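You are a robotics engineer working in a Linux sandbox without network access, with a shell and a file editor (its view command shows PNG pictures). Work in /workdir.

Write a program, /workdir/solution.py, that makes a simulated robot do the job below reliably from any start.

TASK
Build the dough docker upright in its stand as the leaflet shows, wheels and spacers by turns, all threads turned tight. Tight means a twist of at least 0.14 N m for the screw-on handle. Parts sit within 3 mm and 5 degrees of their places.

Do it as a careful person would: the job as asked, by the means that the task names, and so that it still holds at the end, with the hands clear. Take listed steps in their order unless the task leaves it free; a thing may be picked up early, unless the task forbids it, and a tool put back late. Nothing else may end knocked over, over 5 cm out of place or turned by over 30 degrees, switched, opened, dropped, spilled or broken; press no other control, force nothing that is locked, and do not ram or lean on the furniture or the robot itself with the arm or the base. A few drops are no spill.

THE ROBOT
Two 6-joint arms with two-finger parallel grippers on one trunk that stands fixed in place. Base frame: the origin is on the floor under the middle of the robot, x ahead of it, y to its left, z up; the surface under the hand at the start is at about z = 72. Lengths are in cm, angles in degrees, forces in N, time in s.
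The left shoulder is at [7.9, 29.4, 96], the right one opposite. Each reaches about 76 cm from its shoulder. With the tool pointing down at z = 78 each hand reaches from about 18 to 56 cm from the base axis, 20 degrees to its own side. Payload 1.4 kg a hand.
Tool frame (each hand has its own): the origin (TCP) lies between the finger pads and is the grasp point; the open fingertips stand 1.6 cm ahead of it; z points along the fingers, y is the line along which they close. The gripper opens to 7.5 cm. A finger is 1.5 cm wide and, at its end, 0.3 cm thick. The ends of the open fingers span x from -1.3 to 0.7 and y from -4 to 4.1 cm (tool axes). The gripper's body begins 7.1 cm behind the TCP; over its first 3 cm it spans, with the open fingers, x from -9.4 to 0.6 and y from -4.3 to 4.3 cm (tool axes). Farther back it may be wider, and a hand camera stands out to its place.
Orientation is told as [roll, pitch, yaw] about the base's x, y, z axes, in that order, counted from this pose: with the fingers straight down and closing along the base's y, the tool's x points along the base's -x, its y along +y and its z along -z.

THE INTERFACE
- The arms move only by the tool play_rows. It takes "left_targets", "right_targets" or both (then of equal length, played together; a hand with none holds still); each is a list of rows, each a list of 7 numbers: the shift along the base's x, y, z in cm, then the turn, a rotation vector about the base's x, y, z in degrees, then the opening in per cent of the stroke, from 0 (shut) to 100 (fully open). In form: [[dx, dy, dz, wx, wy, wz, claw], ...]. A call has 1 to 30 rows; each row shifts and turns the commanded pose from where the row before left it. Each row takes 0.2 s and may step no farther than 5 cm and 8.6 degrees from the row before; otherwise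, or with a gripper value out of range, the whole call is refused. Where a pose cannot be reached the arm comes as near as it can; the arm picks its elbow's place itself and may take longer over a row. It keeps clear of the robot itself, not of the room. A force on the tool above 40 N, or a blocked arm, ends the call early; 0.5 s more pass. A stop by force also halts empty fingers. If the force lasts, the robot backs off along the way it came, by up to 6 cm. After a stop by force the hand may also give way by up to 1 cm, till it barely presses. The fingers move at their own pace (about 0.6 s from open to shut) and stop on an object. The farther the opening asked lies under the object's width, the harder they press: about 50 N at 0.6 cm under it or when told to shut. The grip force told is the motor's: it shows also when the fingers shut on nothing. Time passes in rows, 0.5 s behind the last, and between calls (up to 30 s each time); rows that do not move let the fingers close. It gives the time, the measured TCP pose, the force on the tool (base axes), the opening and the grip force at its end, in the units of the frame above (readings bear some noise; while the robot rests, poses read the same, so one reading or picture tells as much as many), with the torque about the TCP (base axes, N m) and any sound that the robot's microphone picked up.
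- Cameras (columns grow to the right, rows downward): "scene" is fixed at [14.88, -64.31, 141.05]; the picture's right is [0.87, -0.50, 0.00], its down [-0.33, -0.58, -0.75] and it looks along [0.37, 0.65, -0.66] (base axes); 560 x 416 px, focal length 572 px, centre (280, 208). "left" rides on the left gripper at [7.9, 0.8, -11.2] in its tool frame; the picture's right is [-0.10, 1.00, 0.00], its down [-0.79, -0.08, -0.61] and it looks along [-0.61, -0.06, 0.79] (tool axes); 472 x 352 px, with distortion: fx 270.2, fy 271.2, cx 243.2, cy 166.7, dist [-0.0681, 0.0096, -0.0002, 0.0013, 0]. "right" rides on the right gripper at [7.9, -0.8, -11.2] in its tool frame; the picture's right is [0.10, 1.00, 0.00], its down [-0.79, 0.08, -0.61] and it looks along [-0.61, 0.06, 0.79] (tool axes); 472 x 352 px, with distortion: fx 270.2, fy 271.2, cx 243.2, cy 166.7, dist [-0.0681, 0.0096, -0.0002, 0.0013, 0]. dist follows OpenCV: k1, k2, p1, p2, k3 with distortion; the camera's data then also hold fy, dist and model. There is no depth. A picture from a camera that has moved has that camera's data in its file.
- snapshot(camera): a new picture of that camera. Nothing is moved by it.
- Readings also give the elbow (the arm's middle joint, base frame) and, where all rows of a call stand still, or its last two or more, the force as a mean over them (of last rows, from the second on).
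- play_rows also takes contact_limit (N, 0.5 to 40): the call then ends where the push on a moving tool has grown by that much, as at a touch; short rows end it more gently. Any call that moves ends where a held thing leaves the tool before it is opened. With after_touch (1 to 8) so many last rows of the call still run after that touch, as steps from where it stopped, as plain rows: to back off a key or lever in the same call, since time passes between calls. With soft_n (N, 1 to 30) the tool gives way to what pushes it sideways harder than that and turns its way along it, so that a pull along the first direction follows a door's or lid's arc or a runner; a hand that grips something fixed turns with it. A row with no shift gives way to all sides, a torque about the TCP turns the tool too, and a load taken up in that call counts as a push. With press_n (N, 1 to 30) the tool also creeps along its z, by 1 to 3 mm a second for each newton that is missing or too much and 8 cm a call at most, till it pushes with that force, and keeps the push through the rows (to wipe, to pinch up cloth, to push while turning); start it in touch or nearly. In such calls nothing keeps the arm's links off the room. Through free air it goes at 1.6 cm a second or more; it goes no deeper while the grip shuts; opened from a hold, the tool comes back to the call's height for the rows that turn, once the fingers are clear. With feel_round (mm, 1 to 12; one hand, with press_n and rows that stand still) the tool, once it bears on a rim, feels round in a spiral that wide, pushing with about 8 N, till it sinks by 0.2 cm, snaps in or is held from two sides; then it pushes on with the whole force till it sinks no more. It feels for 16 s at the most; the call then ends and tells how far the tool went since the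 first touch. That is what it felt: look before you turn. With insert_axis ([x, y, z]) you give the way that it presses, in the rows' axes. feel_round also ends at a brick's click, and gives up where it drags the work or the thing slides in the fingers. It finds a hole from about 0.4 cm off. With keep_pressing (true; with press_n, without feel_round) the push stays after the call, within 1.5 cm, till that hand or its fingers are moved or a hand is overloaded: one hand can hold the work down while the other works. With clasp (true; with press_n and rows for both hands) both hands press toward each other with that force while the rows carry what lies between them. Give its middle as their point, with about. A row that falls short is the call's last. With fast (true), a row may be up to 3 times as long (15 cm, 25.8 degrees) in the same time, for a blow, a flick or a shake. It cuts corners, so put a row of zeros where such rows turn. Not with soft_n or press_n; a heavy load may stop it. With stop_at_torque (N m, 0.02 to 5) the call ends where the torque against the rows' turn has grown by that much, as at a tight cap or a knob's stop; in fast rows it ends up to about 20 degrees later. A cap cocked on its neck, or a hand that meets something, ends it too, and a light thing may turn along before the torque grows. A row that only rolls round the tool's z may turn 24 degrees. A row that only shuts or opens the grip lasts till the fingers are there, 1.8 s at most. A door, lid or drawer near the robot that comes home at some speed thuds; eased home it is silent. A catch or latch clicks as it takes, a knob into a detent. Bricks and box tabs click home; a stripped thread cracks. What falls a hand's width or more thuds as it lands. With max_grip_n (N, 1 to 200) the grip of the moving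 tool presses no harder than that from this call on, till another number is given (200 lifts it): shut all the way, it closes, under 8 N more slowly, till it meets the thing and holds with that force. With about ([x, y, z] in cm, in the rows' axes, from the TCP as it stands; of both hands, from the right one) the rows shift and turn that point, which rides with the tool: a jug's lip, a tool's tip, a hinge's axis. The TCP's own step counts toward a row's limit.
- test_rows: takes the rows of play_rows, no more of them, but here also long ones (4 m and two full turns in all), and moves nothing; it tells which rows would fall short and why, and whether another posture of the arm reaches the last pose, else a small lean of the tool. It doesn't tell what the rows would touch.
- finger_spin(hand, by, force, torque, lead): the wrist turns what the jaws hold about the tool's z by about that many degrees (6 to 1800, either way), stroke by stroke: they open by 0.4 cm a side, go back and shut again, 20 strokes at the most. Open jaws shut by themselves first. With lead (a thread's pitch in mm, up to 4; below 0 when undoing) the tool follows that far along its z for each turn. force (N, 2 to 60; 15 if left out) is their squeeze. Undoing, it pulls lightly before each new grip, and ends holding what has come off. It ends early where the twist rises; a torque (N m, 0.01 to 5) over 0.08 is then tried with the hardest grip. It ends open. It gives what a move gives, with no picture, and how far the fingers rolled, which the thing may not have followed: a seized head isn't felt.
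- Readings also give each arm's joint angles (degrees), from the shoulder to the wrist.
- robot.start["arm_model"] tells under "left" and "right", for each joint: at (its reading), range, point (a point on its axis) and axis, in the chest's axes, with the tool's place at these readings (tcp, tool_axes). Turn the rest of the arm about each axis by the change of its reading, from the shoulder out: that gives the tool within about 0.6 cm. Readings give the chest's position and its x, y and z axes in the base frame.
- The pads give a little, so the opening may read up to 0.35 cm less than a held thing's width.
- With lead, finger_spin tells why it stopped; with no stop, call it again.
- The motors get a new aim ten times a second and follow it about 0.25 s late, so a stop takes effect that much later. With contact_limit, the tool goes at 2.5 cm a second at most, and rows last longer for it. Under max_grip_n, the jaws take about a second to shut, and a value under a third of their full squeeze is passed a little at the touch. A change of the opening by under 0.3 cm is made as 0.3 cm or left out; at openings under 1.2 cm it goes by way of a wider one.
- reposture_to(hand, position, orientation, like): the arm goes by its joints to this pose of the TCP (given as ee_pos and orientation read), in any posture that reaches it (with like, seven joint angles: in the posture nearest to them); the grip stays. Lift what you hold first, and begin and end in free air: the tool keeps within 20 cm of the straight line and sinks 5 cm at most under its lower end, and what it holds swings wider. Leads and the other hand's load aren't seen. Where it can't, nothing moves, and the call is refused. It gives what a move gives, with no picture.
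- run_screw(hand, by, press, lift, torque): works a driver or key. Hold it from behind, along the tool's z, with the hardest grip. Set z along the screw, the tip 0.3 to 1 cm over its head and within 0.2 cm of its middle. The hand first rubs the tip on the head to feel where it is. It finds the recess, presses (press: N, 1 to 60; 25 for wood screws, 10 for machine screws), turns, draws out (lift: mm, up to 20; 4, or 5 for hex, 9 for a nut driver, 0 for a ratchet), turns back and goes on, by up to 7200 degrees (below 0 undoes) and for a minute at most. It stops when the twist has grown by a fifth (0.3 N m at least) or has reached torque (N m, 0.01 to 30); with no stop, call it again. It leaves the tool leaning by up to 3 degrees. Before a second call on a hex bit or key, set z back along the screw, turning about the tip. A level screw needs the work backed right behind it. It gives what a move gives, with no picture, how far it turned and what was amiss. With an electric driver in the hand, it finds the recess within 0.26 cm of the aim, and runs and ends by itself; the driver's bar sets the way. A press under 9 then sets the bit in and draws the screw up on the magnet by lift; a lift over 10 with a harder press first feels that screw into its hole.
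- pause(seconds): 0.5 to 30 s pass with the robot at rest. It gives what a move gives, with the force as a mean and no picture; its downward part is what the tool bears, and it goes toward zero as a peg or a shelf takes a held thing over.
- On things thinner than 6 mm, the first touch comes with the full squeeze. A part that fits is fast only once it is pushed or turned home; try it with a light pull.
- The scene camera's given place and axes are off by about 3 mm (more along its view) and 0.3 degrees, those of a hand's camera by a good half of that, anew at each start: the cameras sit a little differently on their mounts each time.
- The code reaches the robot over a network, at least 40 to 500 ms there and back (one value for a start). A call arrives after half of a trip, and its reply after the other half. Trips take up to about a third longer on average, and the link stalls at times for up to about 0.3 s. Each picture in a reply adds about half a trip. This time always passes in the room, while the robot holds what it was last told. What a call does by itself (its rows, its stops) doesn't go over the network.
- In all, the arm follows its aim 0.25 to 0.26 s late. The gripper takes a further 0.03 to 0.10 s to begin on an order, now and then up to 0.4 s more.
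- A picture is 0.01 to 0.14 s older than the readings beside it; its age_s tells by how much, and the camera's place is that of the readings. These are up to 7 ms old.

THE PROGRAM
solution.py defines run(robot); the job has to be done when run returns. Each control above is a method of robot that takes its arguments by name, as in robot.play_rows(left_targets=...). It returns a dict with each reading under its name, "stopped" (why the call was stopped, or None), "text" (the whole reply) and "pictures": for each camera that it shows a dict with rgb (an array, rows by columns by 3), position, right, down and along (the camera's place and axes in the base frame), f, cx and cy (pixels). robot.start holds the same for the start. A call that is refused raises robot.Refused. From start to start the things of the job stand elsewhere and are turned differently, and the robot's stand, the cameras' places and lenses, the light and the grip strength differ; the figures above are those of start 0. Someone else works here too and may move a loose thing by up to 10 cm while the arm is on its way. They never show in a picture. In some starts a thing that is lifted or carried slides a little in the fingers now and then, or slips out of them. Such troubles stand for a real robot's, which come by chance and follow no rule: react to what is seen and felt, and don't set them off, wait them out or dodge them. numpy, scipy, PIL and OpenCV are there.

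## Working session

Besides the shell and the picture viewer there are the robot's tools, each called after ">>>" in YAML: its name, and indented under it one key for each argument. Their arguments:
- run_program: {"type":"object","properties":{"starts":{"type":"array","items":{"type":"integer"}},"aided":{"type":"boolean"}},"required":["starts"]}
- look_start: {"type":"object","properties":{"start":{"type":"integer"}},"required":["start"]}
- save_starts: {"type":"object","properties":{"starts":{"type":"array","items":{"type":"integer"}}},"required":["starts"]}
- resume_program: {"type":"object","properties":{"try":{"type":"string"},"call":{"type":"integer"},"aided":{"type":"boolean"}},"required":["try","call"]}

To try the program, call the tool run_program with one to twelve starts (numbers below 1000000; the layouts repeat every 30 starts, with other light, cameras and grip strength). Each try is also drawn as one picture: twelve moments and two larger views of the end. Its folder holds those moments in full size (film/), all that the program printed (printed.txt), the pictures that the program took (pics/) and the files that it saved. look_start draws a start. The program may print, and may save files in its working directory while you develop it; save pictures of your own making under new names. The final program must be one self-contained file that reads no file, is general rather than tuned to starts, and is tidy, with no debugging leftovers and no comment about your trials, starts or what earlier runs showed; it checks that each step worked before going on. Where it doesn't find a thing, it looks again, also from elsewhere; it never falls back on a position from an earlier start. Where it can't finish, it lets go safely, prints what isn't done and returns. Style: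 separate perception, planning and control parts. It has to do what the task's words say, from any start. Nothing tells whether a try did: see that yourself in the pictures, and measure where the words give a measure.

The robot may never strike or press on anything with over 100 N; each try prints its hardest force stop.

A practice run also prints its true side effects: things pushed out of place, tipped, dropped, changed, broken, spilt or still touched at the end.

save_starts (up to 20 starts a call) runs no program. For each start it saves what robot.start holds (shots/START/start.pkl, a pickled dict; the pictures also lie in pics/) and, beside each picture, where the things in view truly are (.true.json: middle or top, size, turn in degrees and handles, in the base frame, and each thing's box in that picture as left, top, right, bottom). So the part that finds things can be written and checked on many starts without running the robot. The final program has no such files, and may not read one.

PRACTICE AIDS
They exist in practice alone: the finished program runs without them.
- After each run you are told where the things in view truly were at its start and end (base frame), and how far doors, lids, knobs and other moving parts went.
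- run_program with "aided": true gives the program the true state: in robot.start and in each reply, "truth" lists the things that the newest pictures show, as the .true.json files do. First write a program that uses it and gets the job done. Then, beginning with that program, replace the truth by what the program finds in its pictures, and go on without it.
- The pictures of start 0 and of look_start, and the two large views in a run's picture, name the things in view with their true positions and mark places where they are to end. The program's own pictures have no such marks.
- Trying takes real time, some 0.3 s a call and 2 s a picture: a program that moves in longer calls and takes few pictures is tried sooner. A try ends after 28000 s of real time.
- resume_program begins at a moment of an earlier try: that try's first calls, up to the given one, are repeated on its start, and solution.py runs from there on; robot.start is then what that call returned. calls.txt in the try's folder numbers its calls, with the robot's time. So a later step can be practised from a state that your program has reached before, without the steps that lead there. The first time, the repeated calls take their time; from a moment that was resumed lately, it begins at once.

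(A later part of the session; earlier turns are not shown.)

```bash
cd /workdir && cat src/f_belief.py src/g_eyes.py src/g_finder.py
```

```text
# ======================================================================================
# Perception, part 3: one estimate of where the arms truly are and where the things lie.
# ======================================================================================

class Belief:
    """A Kalman filter over the errors of the arms' joints and the poses of cameras and things.

    Each unknown has six numbers. A pose is held relative to its parent: the base (None), a
    hand or another thing. A hand's pose follows from its joint readings, a lasting offset
    for each joint, and the joints' play, which is forgotten as they move.
    """

    OFFSET = np.array([1.5, 2.5, 2.5, 3.0, 3.0, 3.0])
    PLAY = np.array([0.2, 0.25, 0.25, 0.3, 0.25, 0.25])
    PLAY_TRAVEL = 6.0
    DRIFT = 0.008

    def __init__(self, kinematics, joints):
        self.kinematics, self.joints = kinematics, dict(joints)
        self.values, self.slots, self.parents, self.models = {}, {}, {}, {}
        self.covariance = np.zeros((0, 0))
        for hand in HANDS:
            self.put(hand + ' offset', np.zeros(6), self.OFFSET)
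            self.put(hand + ' play', np.zeros(6), self.PLAY)

    def put(self, name, value, spread, parent=None, model=None):
        """Enter an unknown, or enter it anew, forgetting all that was known of it."""
        if name not in self.slots:
            self.slots[name] = slice(len(self.covariance), len(self.covariance) + 6)
            self.covariance = np.pad(self.covariance, (0, 6))
        self.values[name], self.parents[name] = value, parent
        if model:
            self.models[name] = model
        self.loosen(name, spread, keep=np.zeros(6))

    def saved(self):
        return [part.copy() for part in (self.values, self.slots, self.parents, self.models, self.covariance)]

    def restore(self, saved):
        self.values, self.slots, self.parents, self.models, self.covariance = (part.copy() for part in saved)

    def forget(self, name):
        self.models.pop(name, None)

    def loosen(self, name, spread, keep=None):
        """Add doubt: six standard deviations or a covariance."""
        slot = self.slots[name]
        if keep is not None:
            self.covariance[slot] *= keep[:, None]
            self.covariance[:, slot] *= keep
        self.covariance[slot, slot] += spread if np.ndim(spread) == 2 else np.diag(np.square(spread))

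    def shake(self, name, spread):
        """Add doubt that is given in the axes of the hand that holds a thing. The spindle hardly spins between the pads."""
        change = adjoint(inverse(self.values[name]))
        change[5] *= 0.15 if self.models[name] is SPINDLE else 1
        self.loosen(name, change @ np.diag(np.square(spread)) @ change.T)

    def spot(self, name, point=(0, 0, 0)):
        return carry(self.place(name), point)

    def moved(self, hand, joints, travel=0.0):
        travel = np.maximum(np.abs(joints - self.joints[hand]), travel)
        keep = np.exp(-travel / self.PLAY_TRAVEL)
        self.loosen(hand + ' offset', self.DRIFT * np.sqrt(travel))
        self.values[hand + ' play'] = self.values[hand + ' play'] * keep
        self.loosen(hand + ' play', self.PLAY * np.sqrt(1 - keep ** 2), keep)
        self.joints[hand] = joints

    def joint_error(self, hand):
        return self.values[hand + ' offset'] + self.values[hand + ' play']

    def true_joints(self, hand):
        return self.joints[hand] + self.joint_error(hand)

    def place(self, name):
        """The pose of a hand, camera or thing in the base frame."""
        if name is None:
            return np.eye(4)
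        if name in HANDS:
            return self.kinematics[name].forward(self.true_joints(name))
        return self.place(self.parents[name]) @ self.values[name]

    def slopes(self, name):
        """How that pose is nudged, in base axes, by each of the unknowns."""
        if name is None or name in HANDS:
            slopes = np.zeros((6, len(self.covariance)))
            for part in (' offset', ' play') if name else ():
                slopes[:, self.slots[name + part]] = self.kinematics[name].screws(self.true_joints(name))
            return slopes
        slopes = self.slopes(self.parents[name])
        slopes[:, self.slots[name]] += adjoint(self.place(name))
        return slopes

    def relative(self, name, frame):
        """The pose of one thing in the axes of another, and its slopes in the first one's own axes."""
        place = self.place(name)
        return inverse(self.place(frame)) @ place, adjoint(inverse(place)) @ (self.slopes(name) - self.slopes(frame))

    def doubt(self, name, frame, at=np.eye(4)):
        """The standard deviations of the frame at, which rides on a thing, as seen from another."""
        slopes = adjoint(inverse(at)) @ self.relative(name, frame)[1]
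        return np.sqrt(np.diag(slopes @ self.covariance @ slopes.T))

    def attach(self, name, parent, frame=None, value=None):
        """Give a thing a new parent where it is now, or where value in the axes of frame is."""
        if value is not None:
            self.put(name, value, np.zeros(6), frame)
        self.values[name], slopes = self.relative(name, parent)
        change = np.eye(len(self.covariance))
        change[self.slots[name]] = slopes
        self.covariance = change @ self.covariance @ change.T
        self.parents[name] = parent

    def correct(self, slopes, prior, six, left):
        """Take in that what has these slopes and the covariance prior lies at six, with covariance left."""
        gain = self.covariance @ slopes.T @ np.linalg.inv(prior)
        self.covariance = self.covariance - gain @ (prior - left) @ gain.T
        self.covariance = (self.covariance + self.covariance.T) / 2
        step = gain @ six
        for name, slot in self.slots.items():
            value = self.values[name]
            self.values[name] = value + step[slot] if value.ndim == 1 else value @ nudge(step[slot])

    def assume(self, name, frame, value, spread):
        """Take in that a thing lies at value in the axes of frame, within spread (its own axes)."""
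        place, slopes = self.relative(name, frame)
        prior = slopes @ self.covariance @ slopes.T + 1e-8 * np.eye(6)
        gain = prior @ np.linalg.inv(prior + np.diag(np.square(spread)))
        self.correct(slopes, prior, gain @ nudge_of(inverse(place) @ value), prior - gain @ prior)


# ======================================================================================
# Perception, part 4: keeping track of things.
# ======================================================================================

Sighting = collections.namedtuple('Sighting', 'seen gone moved')


class Eyes:
    """Takes pictures and lays the things that the belief knows on them."""

    ENOUGH, GOOD, SHORTEST = 0.5, 0.75, 40
    UNREST = {'stand': [0.6, 0.6, 0, 0, 0, 3], 'spindle': [0.05, 0.05, 0.05, 1.5, 1.5, 0], 'wheel': [0.8, 0.8, 0.3, 6, 6, 5],
              'spacer': [0.8, 0.8, 0.3, 8, 8, 0], 'handle': [0.8, 0.8, 0.3, 6, 6, 8], 'board': [0.6, 0.6, 0, 0, 0, 2]}

    def __init__(self, rig):
        self.rig, self.belief = rig, rig.belief
        for camera, data in rig.robot.start['pictures'].items():
            place = Picture(data).pose
            if camera in HANDS:
                rig.mounts[camera] = inverse(self.belief.place(camera)) @ place
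                self.belief.put(camera + ' camera', rig.mounts[camera], [0.13, 0.13, 0.25, 0.2, 0.2, 0.2], camera)
            else:
                self.belief.put(camera + ' camera', place, [0.3, 0.3, 0.8, 0.35, 0.35, 0.35])

    def snap(self, camera):
        picture = self.rig.picture(camera)
        picture.camera = camera + ' camera'
        return picture

    def blockers(self, picture, name=None):
        """What may stand between the camera and a thing."""
        belief, blockers = self.belief, []
        back = inverse(belief.place(picture.camera))
        for hand in HANDS:
            model = gripper_at(hand, self.rig.openings[hand])
            own = picture.camera == hand + ' camera'
            margin = 0.12 if own or belief.parents.get(name) == hand else 0.5
            blockers.append((model.fingers + model.body[:1 if own else 4], back @ belief.place(hand), margin))
        for thing, model in belief.models.items():
            if thing != name and model is not BOARD:
                blockers.append((model.shape.solids, back @ belief.place(thing), 0.04))
        return blockers

    def clear_pixels(self, picture):
        """1 where no gripper is in the way, else 0."""
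        clear = np.ones(picture.rgb.shape[:2], np.float32)
        for solids, place, _ in self.blockers(picture)[:2]:
            for corners in (carry(place, solid.corners) for solid in solids):
                if corners[:, 2].min() > 1:
                    cv2.fillConvexPoly(clear, cv2.convexHull(np.int32(picture.project(corners))), 0)
        return cv2.erode(clear, np.ones((5, 5)))

    @staticmethod
    def flaws(outline, place, spin):
        """The covariance by which a thing may seem to lie off its place, as neither shapes nor pictures are exact."""
        middle, size = (outline.points.mean(0), np.linalg.norm(outline.pixels.std(0))) if outline.length else (np.zeros(3), 0)
        sight = carry(place, middle)
        axes = place[:3, :3].T @ swing(UP, sight)
        spread = np.linalg.norm(sight) * np.array([0.001, 0.001, max(0.003, 0.15 / (size + 1))])
        flaws = np.diag(np.square([0, 0, 0, 0.2, 0.2, 0.2]))
        flaws[:3, :3] = axes @ np.diag(np.square(spread)) @ axes.T
        return adjoint(shift(*middle)) @ flaws @ adjoint(shift(*middle)).T + np.diag(np.square([0, 0, 0, 0, 0, spin]))

    def match(self, picture, name):
        belief = self.belief
        place, slopes = belief.relative(name, picture.camera)
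        if name in HANDS:
            shape, blockers = OPEN_FINGERTIPS, ()
        else:
            model, blockers = belief.models[name], self.blockers(picture, name)
            shape = model.shape_aloft if belief.parents[name] else model.shape
        flaws = self.flaws(Outline(picture, shape, place, blockers), place, 8 * (name == 'spindle'))
        match = Match(picture, shape, place, slopes @ belief.covariance @ slopes.T + flaws, blockers)
        match.slopes = slopes
        return match

    def unsettle(self, name):
        """Allow that a thing has been pushed, or has slid in the fingers."""
        if self.belief.parents[name] in HANDS:
            self.belief.shake(name, [0.5, 0.15, 0.5, 3, 8, 3])
        else:
            self.belief.loosen(name, self.UNREST[self.belief.models[name].kind])

    def rematch(self, picture, name, match):
        """Where a thing fits poorly, see whether it has moved. The held spindle may have slid far down."""
        belief = self.belief
        before = after = belief.saved()
        bar, shortest = max(match.score, self.ENOUGH) + 0.08, 0.7 * match.outline.length
        for slide in np.arange(0, 5.5, 1.3) if name == 'spindle' and belief.parents[name] in HANDS else [0]:
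            belief.values[name] = belief.values[name] @ shift(z=-slide)
            self.unsettle(name)
            trial = self.match(picture, name)
            if trial.score > bar and trial.outline.length > shortest:
                match, bar, after = trial, trial.score, belief.saved()
            belief.restore(before)
        belief.restore(after)
        return match

    def sight(self, picture, name, settled=False):
        """Refine the belief by one thing in one picture, if it is seen there."""
        belief = self.belief
        match = first = self.match(picture, name)
        if match.outline.length < (Match.SHORTEST if name in HANDS else self.SHORTEST):
            return Sighting(False, False, False)
        if match.score < self.GOOD and name not in HANDS and not settled:
            match = self.rematch(picture, name, match)
        seen = match.support >= self.ENOUGH and match.surprise < 30
        if seen:
            belief.correct(match.slopes, match.prior, match.nudge, match.covariance)
        in_view = match.outline.share > (0.3 if belief.models.get(name) is BOARD else 0.75)
        return Sighting(seen, in_view and match.support < 0.42, match is not first)

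    def look(self, camera, *names):
        """Take a picture and sight these things in it. Tells which were seen."""
        picture = self.snap(camera)
        return {name for name in names if self.sight(picture, name).seen}

    def look_twice(self, cameras, *names):
        """The same from two sides. If the second picture shows that a thing has moved, the first is read anew with that in mind."""
        belief, (first, second) = self.belief, map(self.snap, cameras)
        before = belief.saved()
        seen = {name for name in names if self.sight(first, name).seen}
        sightings = {name: self.sight(second, name) for name in names}
        moved = [name for name in seen if sightings[name].moved]
        if moved:
            belief.restore(before)
            for name in moved:
                self.unsettle(name)
            for picture, name in itertools.product((first, second), names):
                self.sight(picture, name, settled=picture is second and name in seen)
        return seen | {name for name in names if sightings[name].seen}


# ======================================================================================
# Perception, part 5: finding things whose places are not known.
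# ======================================================================================

class Patch:
    """How a kind of thing looks from above: a patch of one tint, at some height, that stands out from its surround."""

    AREA = (12.0, 72.0), (-64.0, 62.0)

    def __init__(self, tint, height, outline, band, cell, period=0, turns=1, hole=None, least=0.15):
        self.tint, self.height, self.cell, self.least = np.float32(unit(TINTS[tint])), height, cell, least
        self.reach = np.linalg.norm(outline, axis=1).max()
        self.angles = np.arange(turns) * period / turns
        self.kernels = []
        half = int((self.reach + band) / cell) + 1

        def filled(points):
            corners = np.int32(np.round((points[:, ::-1] / cell + half) * 16))
            return cv2.fillConvexPoly(np.zeros((2 * half + 1,) * 2, np.float32), corners, 1, shift=4)

        for angle in self.angles:
            inside = filled(outline @ spins(UP, angle)[:2, :2].T)
            outside = np.float32(ndimage.distance_transform_edt(1 - inside) * cell <= band) - inside
            if hole is not None:
                inside, outside = inside - filled(hole), outside / outside.sum() + filled(hole) / filled(hole).sum()
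            self.kernels.append((inside / inside.sum(), outside / outside.sum()))

    def candidates(self, picture, camera, clear, most):
        """The points and headings at which a picture looks most like this patch, best first."""
        x, y = np.meshgrid(*(np.arange(low, high, self.cell) for low, high in self.AREA), indexing='ij')
        points = np.stack([x, y, np.full(x.shape, self.height)], axis=-1)
        local = carry(inverse(camera), points)
        u, v = np.float32(np.moveaxis(picture.project(local), -1, 0))
        known = cv2.remap(clear, u, v, cv2.INTER_NEAREST) * np.float32(local[..., 2] > 0.55 * np.linalg.norm(local, axis=-1))
        values = cv2.remap(np.log(picture.rgb + 15) @ self.tint, u, v, cv2.INTER_LINEAR) * known
        scores = []
        for kernels in self.kernels:
            shares = [cv2.filter2D(known, -1, kernel, borderType=cv2.BORDER_CONSTANT) for kernel in kernels]
            inside, outside = (cv2.filter2D(values, -1, kernel, borderType=cv2.BORDER_CONSTANT) / (share + 1e-4)
                               for kernel, share in zip(kernels, shares))
            scores.append((inside - outside) * np.sqrt(np.clip(np.minimum(*shares) - 0.3, 0, 1) / 0.7))
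        best, turns = np.max(scores, axis=0), np.argmax(scores, axis=0)
        peaks = np.argwhere(best >= np.maximum(ndimage.maximum_filter(best, int(min(1.5 * self.reach, 6) / self.cell)), self.least))
        peaks = sorted(map(tuple, peaks), key=lambda at: -best[at])[:most]
        return [(points[at], self.angles[turns[at]]) for at in peaks]


class Finder:
    """Looks through pictures for the things of the job, and enters those whose edges fit into the belief."""

    COUNT = {STAND: 1, BOARD: 2, SPINDLE: 1, WHEEL: 5, SPACER: 4, HANDLE: 1}
    PATCHES = {STAND: Patch('blue', TABLE + 1.2, rectangle(16, 12), 1.5, 0.4, 180, 30),
               BOARD: Patch('slate', TABLE + 1, rectangle(32, 27), 1.5, 0.5, 180, 45),
               SPINDLE: Patch('yellow', TABLE + 6, circle(1.3), 1.2, 0.25, least=0.08),
               WHEEL: Patch('white', TABLE + 2.5, circle(1.6), 1.2, 0.15, hole=circle(0.4)),
               SPACER: Patch('red', TABLE + 1.6, circle(1.2), 0.8, 0.2),
               HANDLE: Patch('yellow', TABLE + 2.6, rectangle(5.9, 2.5), 1.0, 0.25, 180, 18, least=0.08)}
    TURNS = {STAND: ([0], 4), BOARD: ([0, 90], 3), SPINDLE: ([0, 30, 60], 8), WHEEL: ([0, 18], 6), SPACER: ([0], 0.1),
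             HANDLE: ([0, 180], 6)}
    SURE = {STAND: 0.7, BOARD: 0.87, SPINDLE: 0.62, WHEEL: 0.6, SPACER: 0.7, HANDLE: 0.72}

    def __init__(self, eyes):
        self.eyes, self.belief = eyes, eyes.belief
        self.wanted, self.last_seen = dict(self.COUNT), {}

    def known(self, model):
        return [name for name, kind in self.belief.models.items() if kind is model]

    def missing(self, model):
        return max(0, self.wanted[model] - len(self.known(model)))

    def lose(self, name):
        self.last_seen[self.belief.models[name]] = np.append(self.belief.spot(name)[:2], TABLE + BOARD_HEIGHT)
        self.belief.forget(name)

    def board_edge(self, point):
        """How far a point lies outside the nearest board (below 0: on it), and the direction away from it."""
        found = [(FAR, UP)]
        for board in map(self.belief.place, self.known(BOARD)):
            local = carry(inverse(board), point)[:2]
            beyond = np.abs(local) - BOARD.blocks[0].half[:2]
            found.append((beyond.max(), board[:3, beyond.argmax()] * np.sign(local[beyond.argmax()])))
        return min(found, key=lambda entry: entry[0])

    def ways_to_lie(self, model, point):
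        """The height, the slope and the doubt about both with which a thing may rest near a point."""
        flat = [0.04, 0.3]
        if model in (STAND, BOARD, SPINDLE):
            return [(TABLE + BOARD_HEIGHT * (model is SPINDLE), np.eye(3), flat)]
        beyond, outward = self.board_edge(point)
        reach, middle, ways = np.linalg.norm(model.skin[:, :2], axis=1).max(), TABLE + model.height / 2, []
        if self.missing(BOARD) and beyond > reach:
            return [(middle + BOARD_HEIGHT / 2, np.eye(3), [0.5, 8])]
        if beyond < 0.8:
            ways.append((middle + BOARD_HEIGHT, np.eye(3), flat))
        if beyond > model.width / 2 - 0.8:
            ways.append((middle, np.eye(3), flat))
        if -0.8 < beyond < reach + 0.8:
            ways += [(middle + 0.7, rotation(np.cross(UP, outward) * slope), [0.3, 8]) for slope in (12, 25, 42)]
        return ways

    def suppose(self, picture, name, model, place, doubt):
        """Enter a thing as lying where the picture shows it, at a known height and slope."""
        belief, (height, slope), spin = self.belief, doubt, self.TURNS[model][1]
        side = 0.4 + 0.08 * self.PATCHES[model].reach + 0.6 * (model is SPINDLE)
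        belief.put(name, inverse(belief.place(picture.camera)) @ place, [side, side, 0.01, 10, 10, spin], picture.camera, model)
        along = place[:3, :3].T @ unit(place[:3, 3] - belief.spot(picture.camera))
        belief.loosen(name, np.pad(np.outer(along, along) * 9, (0, 3)))
        belief.attach(name, None)
        belief.assume(name, None, place, [99, 99, height, slope, slope, 99])
        if model is SPINDLE:
            belief.put('holder', np.eye(4), [0.01] * 6, name, HOLDER)
            belief.attach('holder', None)

    def examine(self, picture, model, point, angle):
        """Try the ways in which a thing may lie at a candidate point, and keep the best if it fits."""
        belief, eye = self.belief, self.belief.spot(picture.camera)
        names = [model.kind] if self.COUNT[model] == 1 else [f'{model.kind} {k}' for k in range(self.COUNT[model])]
        name = next(name for name in names if name not in belief.models)
        before, trials = belief.saved(), []
        for (height, slope, doubt), spin in itertools.product(self.ways_to_lie(model, point), self.TURNS[model][0]):
            shown = height + {WHEEL: 0.9, SPACER: 0.1, HANDLE: 0.4}.get(model, point[2] - height)
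            middle = eye + (point - eye) * (shown - eye[2]) / (point[2] - eye[2])
            place = pose([*middle[:2], height], slope) @ turn(z=angle + spin) @ shift(x=0.7 * (model is HANDLE))
            self.suppose(picture, name, model, place, doubt)
            match = self.eyes.match(picture, name)
            if match.outline.share > (0.3 if model in (SPINDLE, BOARD) else 0.5) and match.outline.length > 50:
                belief.correct(match.slopes, match.prior, match.nudge, match.covariance)
                trials.append((match.score - 0.005 * doubt[1], belief.saved()))
            belief.restore(before)
        score, after = max(trials, key=lambda trial: trial[0], default=(0, None))
        if score >= self.SURE[model]:
            belief.restore(after)
        return score

    def is_taken(self, model, point):
        """Whether a thing that is known already lies at this point."""
        rivals = [name for name, kind in self.belief.models.items() if (kind is BOARD) == (model is BOARD) and model is not STAND]
        return any(block.moved(self.belief.place(name)).distance(point) < 0.3
                   for name in rivals for block in self.belief.models[name].blocks)

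    def search(self, picture, model):
        """Enter the missing things of one kind that a picture shows."""
        if self.missing(model):
            camera, clear = self.belief.place(picture.camera), self.eyes.clear_pixels(picture)
            for point, angle in self.PATCHES[model].candidates(picture, camera, clear, self.wanted[model] + 3):
                if self.missing(model) and not self.is_taken(model, point):
                    self.examine(picture, model, point, angle)

    def find_stand(self, picture):
        """Sight the stand, or find it anew. It keeps its place in the belief until it is seen elsewhere."""
        if 'stand' in self.belief.models and self.eyes.sight(picture, 'stand').seen:
            return True
        before = self.belief.saved()
        self.belief.forget('stand')
        self.search(picture, STAND)
        if self.missing(STAND):
            self.belief.restore(before)
            return False
        return True

    def review(self, camera):
        """Take a picture and bring all things up to date by it. The stand shows first how the camera is truly tilted."""
        belief, picture = self.belief, self.eyes.snap(camera)
        if self.eyes.rig.openings.get(camera, 0) > STROKE - 0.1:
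            self.eyes.sight(picture, camera)
        seen = {'stand'} if self.find_stand(picture) else set()
        if self.missing(STAND) or belief.doubt(picture.camera, 'stand')[3:].max() > 1.2:
            return seen
        for model in list(self.COUNT)[1:]:
            for name in [name for name, kind in belief.models.items() if kind.kind == model.kind]:
                sighting = self.eyes.sight(picture, name)
                if sighting.seen:
                    seen.add(name)
                elif sighting.gone and model is not SPINDLE and belief.parents[name] is None:
                    self.lose(name)
            known = set(self.known(model))
            self.search(picture, model)
            seen |= set(self.known(model)) - known
        self.note_holder()
        return seen

    def note_holder(self):
        """The holder keeps the spindle square to its board, which shows the turn far better. That board has a low peg, too."""
        belief = self.belief
        for board in self.known(BOARD) if self.known(SPINDLE) and belief.parents['spindle'] is None else ():
            place = belief.relative('spindle', board)[0]
            if BOARD.blocks[0].distance(place[:3, 3]) < 1 and np.linalg.norm(belief.spot('spindle') - belief.spot('holder')) < 1.5:
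                belief.assume('spindle', board, place @ turn(z=-wrap(heading(place[:3, 0]), 90)), [99] * 5 + [0.3])
                belief.put('peg', shift(*(-np.sign(place[1, 3]) * PEG_ON_BOARD), BOARD_HEIGHT), [0.01] * 6, board, PEG)
```

```bash
cd /workdir && awk '$1>=625 && $1<=870' runs/027_start96/log.txt | grep -v ' see ' | cut -c1-170 | head -260
```

```text
 625 1035.5   go straight left [34.7   9.31 75.36] miss [-0.06  0.01  0.03] F [0.5 0.2 2.5] Tz 0.01 w 4.16
 626 1036.7   go trim left [34.71  9.39 74.95] miss [-0.03  0.1  -0.09] F [-0.9  1.2  1.3] Tz 0.03 w 4.16
 628 1038.8   grip left True 2.32
 629 1040.5   go straight left [34.65  9.46 79.93] miss [-0.08  0.02  0.04] F [ 0.7 -0.2 -2.8] Tz -0.01 w 2.32
 630 1040.5 HELD handle [-0.05  0.01 -0.07 -0.38 -0.44 -0.31] [-2.13 -0.6   1.49  5.03 -0.53 -1.72]
 630 1040.5 PRESENT
 631 1047.8   go visit left [ 30.63  -9.88 101.16] miss [-0.58  0.6   0.5 ] F [ 1.5 -2.8 -0.5] Tz -0.03 w 2.32
 633 1054.2   go visit right [ 31.4  -19.76  97.1 ] miss [-0.05 -0.06  0.04] F [ 1.4 -1.1  0.5] Tz -0.03 w 7.52
 634 1054.2 ENGAGE
 635 1056.6   go straight left [30.63 -9.87 98.34] miss [-0.35  0.47  0.19] F [1.8 1.  1. ] Tz -0.01 w 2.32
 636 1057.7   go trim left [ 30.72 -10.39  98.33] miss [-0.35 -0.09  0.21] F [-1.5  1.   0.5] Tz 0.07 w 2.32
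 637 1058.9   go trim left [ 30.92 -10.26  98.01] miss [-0.13  0.06 -0.11] F [-0.2 -0.8 -0.9] Tz 0.04 w 2.32
 638 1060.0   go trim left [ 31.05 -10.21  99.77] miss [-0.01  0.1   1.65] F [ 0.8 -0.4 -2.6] Tz 0.0 w 2.32
 639 1061.2   go trim left [ 30.88 -10.42  99.7 ] miss [-0.16 -0.07  1.58] F [-0.3  1.4  2.6] Tz 0.04 w 2.32
 641 1061.2  OFF keep_in_sight [-0.17  0.3   1.99] tilt 2.8 yaw 32.5 [0.05 0.03 0.02]
 642 1064.0   go trim left [ 31.08 -10.    99.11] miss [0.11 0.29 0.99] F [0.3 1.3 0.4] Tz 0.01 w 2.32
 643 1065.2   go trim left [ 30.89 -10.26  98.66] miss [-0.09  0.04  0.56] F [0.1 0.3 0.6] Tz -0.03 w 2.32
 644 1066.3   go trim left [ 31.06 -10.23  98.42] miss [0.06 0.08 0.31] F [-1.7  1.7  1. ] Tz 0.04 w 2.32
 645 1067.4   go trim left [ 30.93 -10.31  98.13] miss [-0.07 -0.03  0.01] F [-0.1 -2.6 -1.5] Tz 0.05 w 2.32
 647 1067.4  OFF keep_in_sight [0.04 0.16 0.4 ] tilt 2.2 yaw -7.5 [0.03 0.02 0.02]
 648 1070.3   go trim left [ 31.04 -10.38  97.92] miss [ 0.05 -0.05 -0.14] F [-0.7  0.5  0.1] Tz 0.02 w 2.32
 650 1070.3  OFF keep_in_sight [-0.03  0.21  0.39] tilt 2.2 yaw -4.3 [0.03 0.02 0.02]
 651 1073.1   go trim left [ 30.94 -10.46  97.9 ] miss [-0.06 -0.1  -0.16] F [-0.4  0.  -0.1] Tz 0.02 w 2.32
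 652 1074.3   go trim left [ 31.   -10.21  99.4 ] miss [0.   0.13 1.34] F [-0.2 -1.1 -3.1] Tz 0.02 w 2.32
 653 1075.4   go trim left [ 31.04 -10.18  98.3 ] miss [0.02 0.11 0.24] F [-0.9  2.6  0.5] Tz -0.04 w 2.32
 654 1076.6   go trim left [ 31.06 -10.3   98.12] miss [0.05 0.02 0.07] F [-0.5  1.8  1.5] Tz -0.01 w 2.32
 656 1076.6  OFF keep_in_sight [0.03 0.04 0.46] tilt 2.0 yaw 3.1 [0.03 0.02 0.02]
 657 1080.2   go lower left [ 31.08 -10.31  97.26] miss [0.13 0.07 0.33] F [-0.3  2.   1.6] Tz 0.02 w 2.32
 659 1080.2  OFF engage [ 0.03  0.02 -0.32] tilt 0.3 yaw 27.4 [0.05 0.03 0.02]
 660 1087.8   go visit right [ 23.32 -49.86 101.08] miss [0.32 0.14 0.08] F [-0.5  1.  -1.6] Tz 0.04 w 7.52
 661 1092.2   go swing_to left [31.26 -8.9  97.17] miss [-0.66  0.79 -0.1 ] F [-2.5 -4.2  1.7] Tz 0.05 w 2.32
 663 1097.5   go swing_to left [30.65 -9.82 95.95] miss [-0.38  0.46 -1.37] F [-0.1  3.9  1.3] Tz -0.05 w 5.52
 664 1099.2   grip left True 2.32
 665 1104.5   go swing_to left [31.49 -8.68 95.81] miss [-0.43  1.01 -1.43] F [-2.2 -2.4  1. ] Tz 0.08 w 2.32
 667 1109.8   go swing_to left [30.74 -9.9  95.88] miss [-0.29  0.37 -1.41] F [-0.3  4.1  1.9] Tz -0.05 w 5.52
 668 1111.6   grip left True 2.32
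 669 1116.4   go swing_to left [31.44 -8.76 95.76] miss [-0.49  0.93 -1.44] F [-2.3 -1.7  0.8] Tz 0.01 w 2.32
 671 1121.7   go swing_to left [ 30.82 -10.02  96.11] miss [-0.2   0.25 -1.14] F [-0.1  5.   0.5] Tz -0.05 w 5.52
 672 1123.3   grip left True 2.32
 673 1128.6   go swing_to left [31.39 -8.89 95.93] miss [-0.53  0.8  -1.25] F [-0.6 -5.2  2.6] Tz 0.02 w 2.32
 675 1134.0   go swing_to left [30.9  -9.97 96.17] miss [-0.13  0.3  -1.05] F [-0.8  1.7  1.6] Tz -0.07 w 5.52
 676 1135.9   grip left True 2.32
 677 1141.1   go swing_to left [31.32 -8.91 96.02] miss [-0.6   0.78 -1.13] F [-4.2 -1.2  3.2] Tz 0.09 w 2.32
 679 1146.4   go swing_to left [30.84 -9.98 96.2 ] miss [-0.19  0.29 -0.99] F [0.1 5.1 1. ] Tz -0.05 w 5.52
 680 1148.0   grip left True 2.32
 681 1153.1   go swing_to left [31.25 -8.92 96.11] miss [-0.67  0.78 -1.  ] F [-2.9 -4.8  0.6] Tz 0.07 w 2.32
 683 1158.5   go swing_to left [ 30.98 -10.16  96.38] miss [-0.04  0.11 -0.78] F [-0.2  4.   0.1] Tz -0.04 w 5.52
 684 1160.1   grip left True 2.32
 685 1165.2   go swing_to left [31.11 -9.04 96.22] miss [-0.81  0.65 -0.86] F [-1.6 -3.9  1. ] Tz 0.04 w 2.32
 687 1170.5   go swing_to left [ 30.91 -10.05  96.41] miss [-0.11  0.22 -0.71] F [-1.1  2.6  1.1] Tz -0.04 w 5.52
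 688 1171.9   grip left True 2.32
 689 1177.5   go swing_to left [31.06 -8.96 96.42] miss [-0.86  0.73 -0.63] F [-0.6 -4.2  2.3] Tz -0.01 w 2.32
 691 1183.0   go swing_to left [30.88 -9.98 96.44] miss [-0.14  0.29 -0.66] F [-1.6  3.4  1.3] Tz -0.02 w 5.52
 692 1184.5   grip left True 2.32
 693 1189.3 TEXT stopped in row 14 (left hand): the torque grew by the amount asked; the commanded pose is now the measured one
 694 1191.1   go swing_to left [30.91 -9.26 96.65] miss [-1.01  0.43 -0.36] F [ 1.5 -2.7 -0.3] Tz 0.0 w 2.32
 694 1191.1 RESISTS
 695 1192.5 TEXT stopped in row 3 (left hand): the torque grew by the amount asked; the commanded pose is now the measured one
 696 1194.3   go resists left [30.92 -9.34 96.62] miss [-0.14 -0.05 -0.04] F [ 1.2 -1.2  0.1] Tz -0.02 w 2.32
 696 1194.3 TIGHTEN True 8
 697 1200.8   go visit right [ 24.45 -21.96  98.79] miss [0.28 0.01 0.06] F [-0.2  0.5 -1.3] Tz -0.04 w 7.52
 700 1200.8  OFF screw_handle [-0.08  0.07 -0.69] tilt 0.1 yaw -11.7 [0.05 0.03 0.03]
 701 1209.4   go visit right [ 23.4  -49.89 101.43] miss [0.4  0.11 0.43] F [-1.6  2.6 -2.1] Tz 0.01 w 7.52
 701 1209.4 UNDO
 702 1213.1   go swing_to left [ 31.38 -10.7   96.48] miss [ 0.36 -0.42 -0.61] F [-1.6  5.4 -2. ] Tz -0.07 w 2.32
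 704 1218.7   go swing_to left [32.25 -9.34 96.81] miss [ 0.33  0.35 -0.26] F [-2.8  1.1  1.5] Tz 0.04 w 5.52
 705 1220.2   grip left True 2.44
 706 1224.3   go swing_to left [ 31.08 -10.53  96.91] miss [ 0.06 -0.26 -0.21] F [-3.2  6.9  0.9] Tz -0.03 w 2.32
 708 1229.8   go swing_to left [32.04 -9.65 97.19] miss [0.12 0.04 0.09] F [-2.6  2.1  1.3] Tz 0.05 w 5.52
 709 1231.2   grip left True 2.4
 710 1235.3   go swing_to left [ 31.18 -10.68  97.04] miss [ 0.16 -0.4  -0.12] F [-1.9  5.6 -0.4] Tz -0.04 w 2.32
 712 1240.8   go swing_to left [31.97 -9.73 97.48] miss [ 0.05 -0.04  0.35] F [-3.2  1.1  0.4] Tz 0.02 w 5.52
 713 1242.7   grip left True 2.4
 714 1247.1   go swing_to left [ 31.3  -10.58  97.33] miss [ 0.28 -0.31  0.14] F [-0.8  5.8  1.7] Tz -0.11 w 2.32
 716 1252.3   go swing_to left [31.95 -9.74 97.97] miss [ 0.03 -0.05  0.8 ] F [-3.6  2.3  0.5] Tz 0.06 w 5.52
 717 1254.2   grip left True 2.4
 718 1258.4   go swing_to left [ 31.35 -10.52  97.78] miss [ 0.33 -0.24  0.56] F [0.3 5.9 0.6] Tz -0.04 w 2.32
 720 1263.7   go swing_to left [32.04 -9.85 97.91] miss [ 0.12 -0.16  0.71] F [-3.5  1.8  1.1] Tz 0.05 w 5.52
 721 1265.1   grip left True 2.4
 722 1269.2   go swing_to left [ 31.31 -10.43  97.77] miss [ 0.29 -0.16  0.51] F [ 0.7  1.8 -0.9] Tz -0.07 w 2.32
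 724 1274.8   go swing_to left [32.12 -9.72 98.21] miss [ 0.2  -0.03  0.99] F [-3.9  2.5 -0.3] Tz 0.04 w 5.52
 725 1276.2   grip left True 2.4
 726 1280.3   go swing_to left [ 31.37 -10.32  98.18] miss [ 0.35 -0.04  0.9 ] F [ 1.   4.1 -0.2] Tz -0.05 w 2.32
 728 1285.6   go swing_to left [32.01 -9.84 98.36] miss [ 0.09 -0.15  1.1 ] F [-3.8  2.5 -0.3] Tz 0.03 w 5.52
 729 1287.5   grip left True 2.4
 730 1291.6   go swing_to left [ 31.43 -10.33  98.2 ] miss [ 0.4  -0.06  0.89] F [1.  3.4 0.2] Tz -0.02 w 2.32
 732 1297.0   go swing_to left [32.1  -9.8  98.08] miss [ 0.17 -0.11  0.8 ] F [-3.7  1.1  1. ] Tz 0.03 w 5.52
 733 1298.5   grip left True 2.36
 734 1302.5   go swing_to left [ 31.07 -10.5   97.94] miss [ 0.05 -0.23  0.59] F [-1.4  5.4  1.2] Tz -0.02 w 2.32
 736 1307.8   go swing_to left [32.18 -9.97 98.2 ] miss [ 0.26 -0.28  0.88] F [-3.6  1.3  0.2] Tz 0.04 w 5.52
 737 1309.7   grip left True 2.32
 738 1313.6   go swing_to left [ 31.06 -10.58  98.05] miss [ 0.03 -0.31  0.71] F [-0.2  4.   1.1] Tz -0.05 w 2.32
 739 1315.7   go straight left [ 29.92 -10.15 100.84] miss [-0.02 -0.31  0.72] F [ 1.1 -0.8 -3.7] Tz -0.06 w 2.32
 739 1315.7 SAY the handle does not run down its thread.
 739 1315.7 PRESENT
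 740 1316.9   go visit left [ 29.92 -10.01 100.25] miss [-0.02 -0.15  0.13] F [-0.3  2.  -1.1] Tz -0.06 w 2.32
 742 1323.4   go visit right [ 28.55 -23.56  98.62] miss [ 0.   -0.01 -0.14] F [ 1.7 -1.4  0.2] Tz -0.02 w 7.52
 743 1323.4 ENGAGE
 744 1325.8   go straight left [ 30.81 -10.39  99.48] miss [ 0.01 -0.18  0.52] F [-1.5  5.3  0.8] Tz 0.08 w 2.32
 745 1326.8   go trim left [ 30.74 -10.45  99.06] miss [-0.03 -0.25  0.16] F [-0.9  4.1 -0.2] Tz -0.06 w 2.32
 746 1328.0   go trim left [ 30.77 -10.26  99.01] miss [ 0.02 -0.09  0.11] F [-0.2  2.4 -0.1] Tz -0.04 w 2.32
 747 1329.2   go trim left [ 30.75 -10.14  98.89] miss [-0.01  0.03 -0.01] F [0.5 2.5 0.9] Tz -0.06 w 2.32
 749 1329.2  OFF keep_in_sight [-0.07 -0.    0.36] tilt 0.9 yaw 7.5 [0.05 0.02 0.03]
 751 1329.2  OFF keep_in_sight [-0.08  0.    0.34] tilt 0.9 yaw 6.8 [0.04 0.02 0.02]
 752 1334.2   go lower left [ 30.77 -10.33  97.95] miss [ 0.02 -0.01  0.22] F [-0.1  2.4  1.7] Tz -0.04 w 2.32
 754 1334.2  OFF engage [-0.02  0.   -0.34] tilt 0.2 yaw 32.8 [0.05 0.03 0.02]
 755 1341.7   go visit right [ 23.2  -49.9  101.25] miss [0.2  0.1  0.25] F [ 0.2 -0.8  0.4] Tz 0.03 w 7.52
 756 1346.9   go swing_to left [31.52 -9.56 97.91] miss [-0.    0.08 -0.17] F [-2.9  3.1  0.3] Tz 0.1 w 2.32
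 758 1352.2   go swing_to left [ 30.69 -10.56  98.64] miss [-0.02 -0.26  0.53] F [-1.1  3.6  0.5] Tz -0.03 w 5.52
 759 1353.7   grip left True 2.32
 760 1359.8   go swing_to left [31.36 -9.82 98.44] miss [-0.16 -0.18  0.4 ] F [-5.7  2.9  3. ] Tz 0.04 w 2.32
 762 1365.3   go swing_to left [ 30.76 -10.33  98.39] miss [ 0.05 -0.03  0.31] F [-0.6  4.2  0.7] Tz -0.03 w 5.52
 763 1367.3   grip left True 2.32
 764 1372.8   go swing_to left [31.49 -9.72 98.11] miss [-0.02 -0.08  0.1 ] F [-3.2  0.8  2.3] Tz 0.07 w 2.32
 766 1378.2   go swing_to left [ 30.78 -10.43  98.24] miss [ 0.07 -0.12  0.2 ] F [-1.1  3.3 -1.6] Tz -0.01 w 5.52
 767 1379.8   grip left True 2.32
 768 1385.4   go swing_to left [31.33 -9.75 98.12] miss [-0.19 -0.11  0.14] F [-4.4  0.3 -0.7] Tz 0.05 w 2.32
 770 1390.7   go swing_to left [ 30.64 -10.38  98.11] miss [-0.07 -0.08  0.09] F [-0.8  5.2  0.6] Tz -0.05 w 5.52
 771 1392.6   grip left True 2.32
 772 1398.7   go swing_to left [31.52 -9.57 97.96] miss [0.01 0.07 0.01] F [-3.2  0.8 -1.3] Tz 0.05 w 2.32
 774 1404.0   go swing_to left [ 30.69 -10.27  98.01] miss [-0.02  0.03  0.03] F [-0.3  5.3  0.6] Tz -0.04 w 5.52
 775 1405.5   grip left True 2.32
 776 1411.2   go swing_to left [31.62 -9.52 97.69] miss [ 0.1   0.11 -0.23] F [-3.1  0.2 -2.4] Tz 0.05 w 2.32
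 778 1416.6   go swing_to left [ 30.66 -10.29  97.94] miss [-0.05  0.02 -0.01] F [0.7 3.6 1. ] Tz -0.05 w 5.52
 779 1418.0   grip left True 2.32
 780 1422.7   go swing_to left [31.6  -9.58 97.66] miss [ 0.09  0.06 -0.23] F [-4.   2.1 -1.5] Tz 0.09 w 2.32
 782 1428.0   go swing_to left [ 30.64 -10.25  98.  ] miss [-0.07  0.05  0.08] F [ 0.   4.5 -0.6] Tz -0.07 w 5.52
 783 1429.4   grip left True 2.32
 784 1435.5   go swing_to left [31.48 -9.71 97.82] miss [-0.04 -0.08 -0.04] F [-3.3  0.7  3.4] Tz 0.09 w 2.32
 786 1441.0   go swing_to left [ 30.73 -10.33  97.82] miss [ 0.02 -0.02 -0.07] F [ 0.2  2.6 -0.9] Tz -0.04 w 5.52
 787 1442.5   grip left True 2.32
 788 1447.6   go swing_to left [31.56 -9.55 97.62] miss [ 0.05  0.09 -0.21] F [-2.4  2.6  2.1] Tz 0.05 w 2.32
 790 1452.9   go swing_to left [ 30.71 -10.39  97.91] miss [-0.   -0.09  0.05] F [0.2 3.9 0.3] Tz -0.04 w 5.52
 791 1454.2   grip left True 2.32
 792 1459.3   go swing_to left [31.59 -9.56 97.63] miss [ 0.08  0.08 -0.17] F [-2.6  1.4  0.4] Tz 0.05 w 2.32
 794 1464.7   go swing_to left [ 30.69 -10.27  97.87] miss [-0.02  0.03  0.05] F [0.  3.3 0.3] Tz 0.0 w 5.52
 795 1466.0   grip left True 2.32
 796 1470.3   go swing_to left [31.53 -9.65 97.73] miss [ 0.01 -0.01 -0.04] F [-2.1  0.4 -2.4] Tz 0.09 w 2.32
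 798 1475.6   go swing_to left [ 30.68 -10.34  97.88] miss [-0.02 -0.04  0.09] F [0.6 4.  0.6] Tz -0.04 w 5.52
 799 1477.1   grip left True 2.32
 800 1481.9   go swing_to left [31.57 -9.68 97.71] miss [ 0.05 -0.04 -0.02] F [-3.   0.9 -0.1] Tz 0.05 w 2.32
 802 1487.3   go swing_to left [ 30.66 -10.23  97.74] miss [-0.05  0.08 -0.03] F [-1.1  2.   2.9] Tz -0.05 w 5.52
 803 1488.7   grip left True 2.32
 804 1493.4   go swing_to left [31.63 -9.52 97.55] miss [ 0.12  0.11 -0.15] F [-3.7  2.7  1.6] Tz 0.04 w 2.32
 806 1499.1   go swing_to left [ 30.66 -10.3   97.62] miss [-0.05  0.   -0.11] F [-0.2  2.5 -1.1] Tz -0.05 w 5.52
 807 1500.4   grip left True 2.32
 808 1504.7   go swing_to left [31.6  -9.54 97.45] miss [ 0.09  0.1  -0.22] F [-2.7  1.6  2. ] Tz 0.06 w 2.32
 810 1510.0   go swing_to left [ 30.7  -10.37  97.8 ] miss [-0.01 -0.06  0.1 ] F [-0.2  4.7  0.7] Tz -0.05 w 5.52
 811 1511.6   grip left True 2.32
 812 1516.4   go swing_to left [31.52 -9.71 97.63] miss [ 0.   -0.08 -0.01] F [-4.7  1.1  1.4] Tz 0.07 w 2.32
 814 1522.0   go swing_to left [ 30.74 -10.24  97.57] miss [ 0.03  0.07 -0.1 ] F [-0.7  5.5  1.3] Tz -0.05 w 5.52
 815 1523.4   grip left True 2.32
 816 1527.8   go swing_to left [31.51 -9.54 97.49] miss [-0.    0.09 -0.12] F [-3.4  0.8  1.1] Tz 0.09 w 2.32
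 818 1533.2   go swing_to left [ 30.66 -10.34  97.71] miss [-0.05 -0.04  0.07] F [ 0.2  3.3 -1.4] Tz -0.04 w 5.52
 819 1534.7   grip left True 2.32
 820 1539.1   go swing_to left [31.47 -9.6  97.57] miss [-0.04  0.04 -0.01] F [-4.5  1.9 -0.1] Tz 0.08 w 2.32
 822 1544.3   go swing_to left [ 30.71 -10.26  97.68] miss [0.01 0.04 0.08] F [-0.3  3.1  1.4] Tz -0.06 w 5.52
 823 1546.2   grip left True 2.32
 824 1551.3   go swing_to left [31.59 -9.68 97.59] miss [ 0.07 -0.05  0.05] F [-2.8 -0.2 -0.4] Tz 0.05 w 2.32
 826 1556.7   go swing_to left [ 30.75 -10.32  97.49] miss [ 0.05 -0.01 -0.08] F [-0.2  3.   1.1] Tz -0.05 w 5.52
 827 1558.2   grip left True 2.32
 828 1562.6   go swing_to left [31.65 -9.55 97.35] miss [ 0.14  0.09 -0.16] F [-3.2  1.5 -0.2] Tz 0.07 w 2.32
 830 1567.9   go swing_to left [ 30.62 -10.3   97.59] miss [-0.08  0.01  0.05] F [-0.4  3.8  0.9] Tz -0.02 w 5.52
 831 1569.2   grip left True 2.32
 832 1574.4   go swing_to left [31.55 -9.59 97.54] miss [0.03 0.05 0.06] F [-4.8  3.1  2.5] Tz 0.09 w 2.32
 834 1579.7   go swing_to left [ 30.72 -10.34  97.54] miss [ 0.01 -0.03  0.02] F [-0.1  3.6  0.3] Tz -0.05 w 5.52
 835 1581.2   grip left True 2.32
 836 1586.0   go swing_to left [31.65 -9.48 97.26] miss [ 0.14  0.16 -0.19] F [-2.1  1.7  0.3] Tz 0.05 w 2.32
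 838 1591.3   go swing_to left [ 30.71 -10.32  97.42] miss [ 0.01 -0.02 -0.06] F [0.2 5.3 0.9] Tz -0.03 w 5.52
 839 1592.6   grip left True 2.32
 840 1597.0   go swing_to left [31.64 -9.54 97.31] miss [ 0.13  0.09 -0.11] F [-4.   3.6  2.1] Tz 0.11 w 2.32
 842 1602.4   go swing_to left [ 30.75 -10.37  97.47] miss [ 0.05 -0.06  0.02] F [-0.6  2.7  0.9] Tz -0.02 w 5.52
 843 1604.3   grip left True 2.32
 844 1609.0   go swing_to left [31.59 -9.54 97.37] miss [ 0.08  0.1  -0.01] F [-2.8  1.1  0.5] Tz 0.05 w 2.32
 846 1614.5   go swing_to left [ 30.74 -10.3   97.35] miss [ 0.03  0.   -0.07] F [-1.2  4.2  0.4] Tz -0.06 w 5.52
 847 1616.6   grip left True 2.32
 848 1622.2   go swing_to left [31.64 -9.6  97.32] miss [ 0.13  0.04 -0.04] F [-3.6  1.8  1.1] Tz 0.26 w 2.32
 850 1627.6   go swing_to left [ 30.64 -10.26  97.32] miss [-0.06  0.05 -0.07] F [0.  3.7 1.5] Tz -0.04 w 5.52
 851 1629.2   grip left True 2.32
 852 1630.7 TEXT stopped in row 3 (left hand): the torque grew by the amount asked; the commanded pose is now the measured one
 853 1632.4   go swing_to left [30.66 -9.88 97.39] miss [-0.84 -0.24  0.07] F [-0.6  2.1 -0.3] Tz 0.02 w 2.32
 853 1632.4 RESISTS
 854 1640.6   go resists left [30.87 -9.29 97.51] miss [0.16 0.43 0.12] F [-3.9 -5.1 -1.8] Tz 1.07 w 2.36
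 855 1646.3 TEXT stopped in row 13 (left hand): the torque grew by the amount asked; the commanded pose is now the measured one
 856 1648.1   go swing_to left [36.92 -8.42 97.22] miss [ 5.42  1.22 -0.1 ] F [-0.7  0.3  0.5] Tz 0.26 w 2.36
 856 1648.1 RESISTS
 857 1649.8 TEXT stopped in row 4 (left hand): the torque grew by the amount asked; the commanded pose is now the measured one
 858 1651.6   go resists left [37.23 -8.26 97.22] miss [ 0.15  0.13 -0.  ] F [-1.7  1.3  0.2] Tz 0.46 w 2.36
 858 1651.6 TIGHTEN True 24
 859 1657.9   go visit right [ 28.36 -20.87  97.41] miss [ 0.29  0.2  -0.04] F [ 1.9 -1.4  1. ] Tz -0.03 w 7.52
 861 1660.8   go visit right [ 24.24 -22.4  101.71] miss [ 0.17 -0.06  0.42] F [-0.1 -1.4 -3.9] Tz 0.09 w 7.52
 864 1660.8  OFF screw_handle [-0.03  0.08 -1.22] tilt 0.9 yaw 2.7 [0.09 0.03 0.03]
 866 1667.1   go straight left [36.28 -1.24 97.57] miss [0.52 0.02 0.55] F [ 3.7 -2.5 -0.4] Tz 0.01 w 7.52
 868 1676.6   go visit left [ 30.03  33.02 101.28] miss [0.03 0.02 0.28] F [ 1.2 -0.5 -1.9] Tz -0.01 w 7.52
 869 1679.9   go visit right [ 30.23 -33.09 101.24] miss [ 0.23 -0.09  0.24] F [-0.4  0.3 -1.9] Tz 0.05 w 7.52
 869 1679.9 SAY END t 1679.9 cpu 136
```

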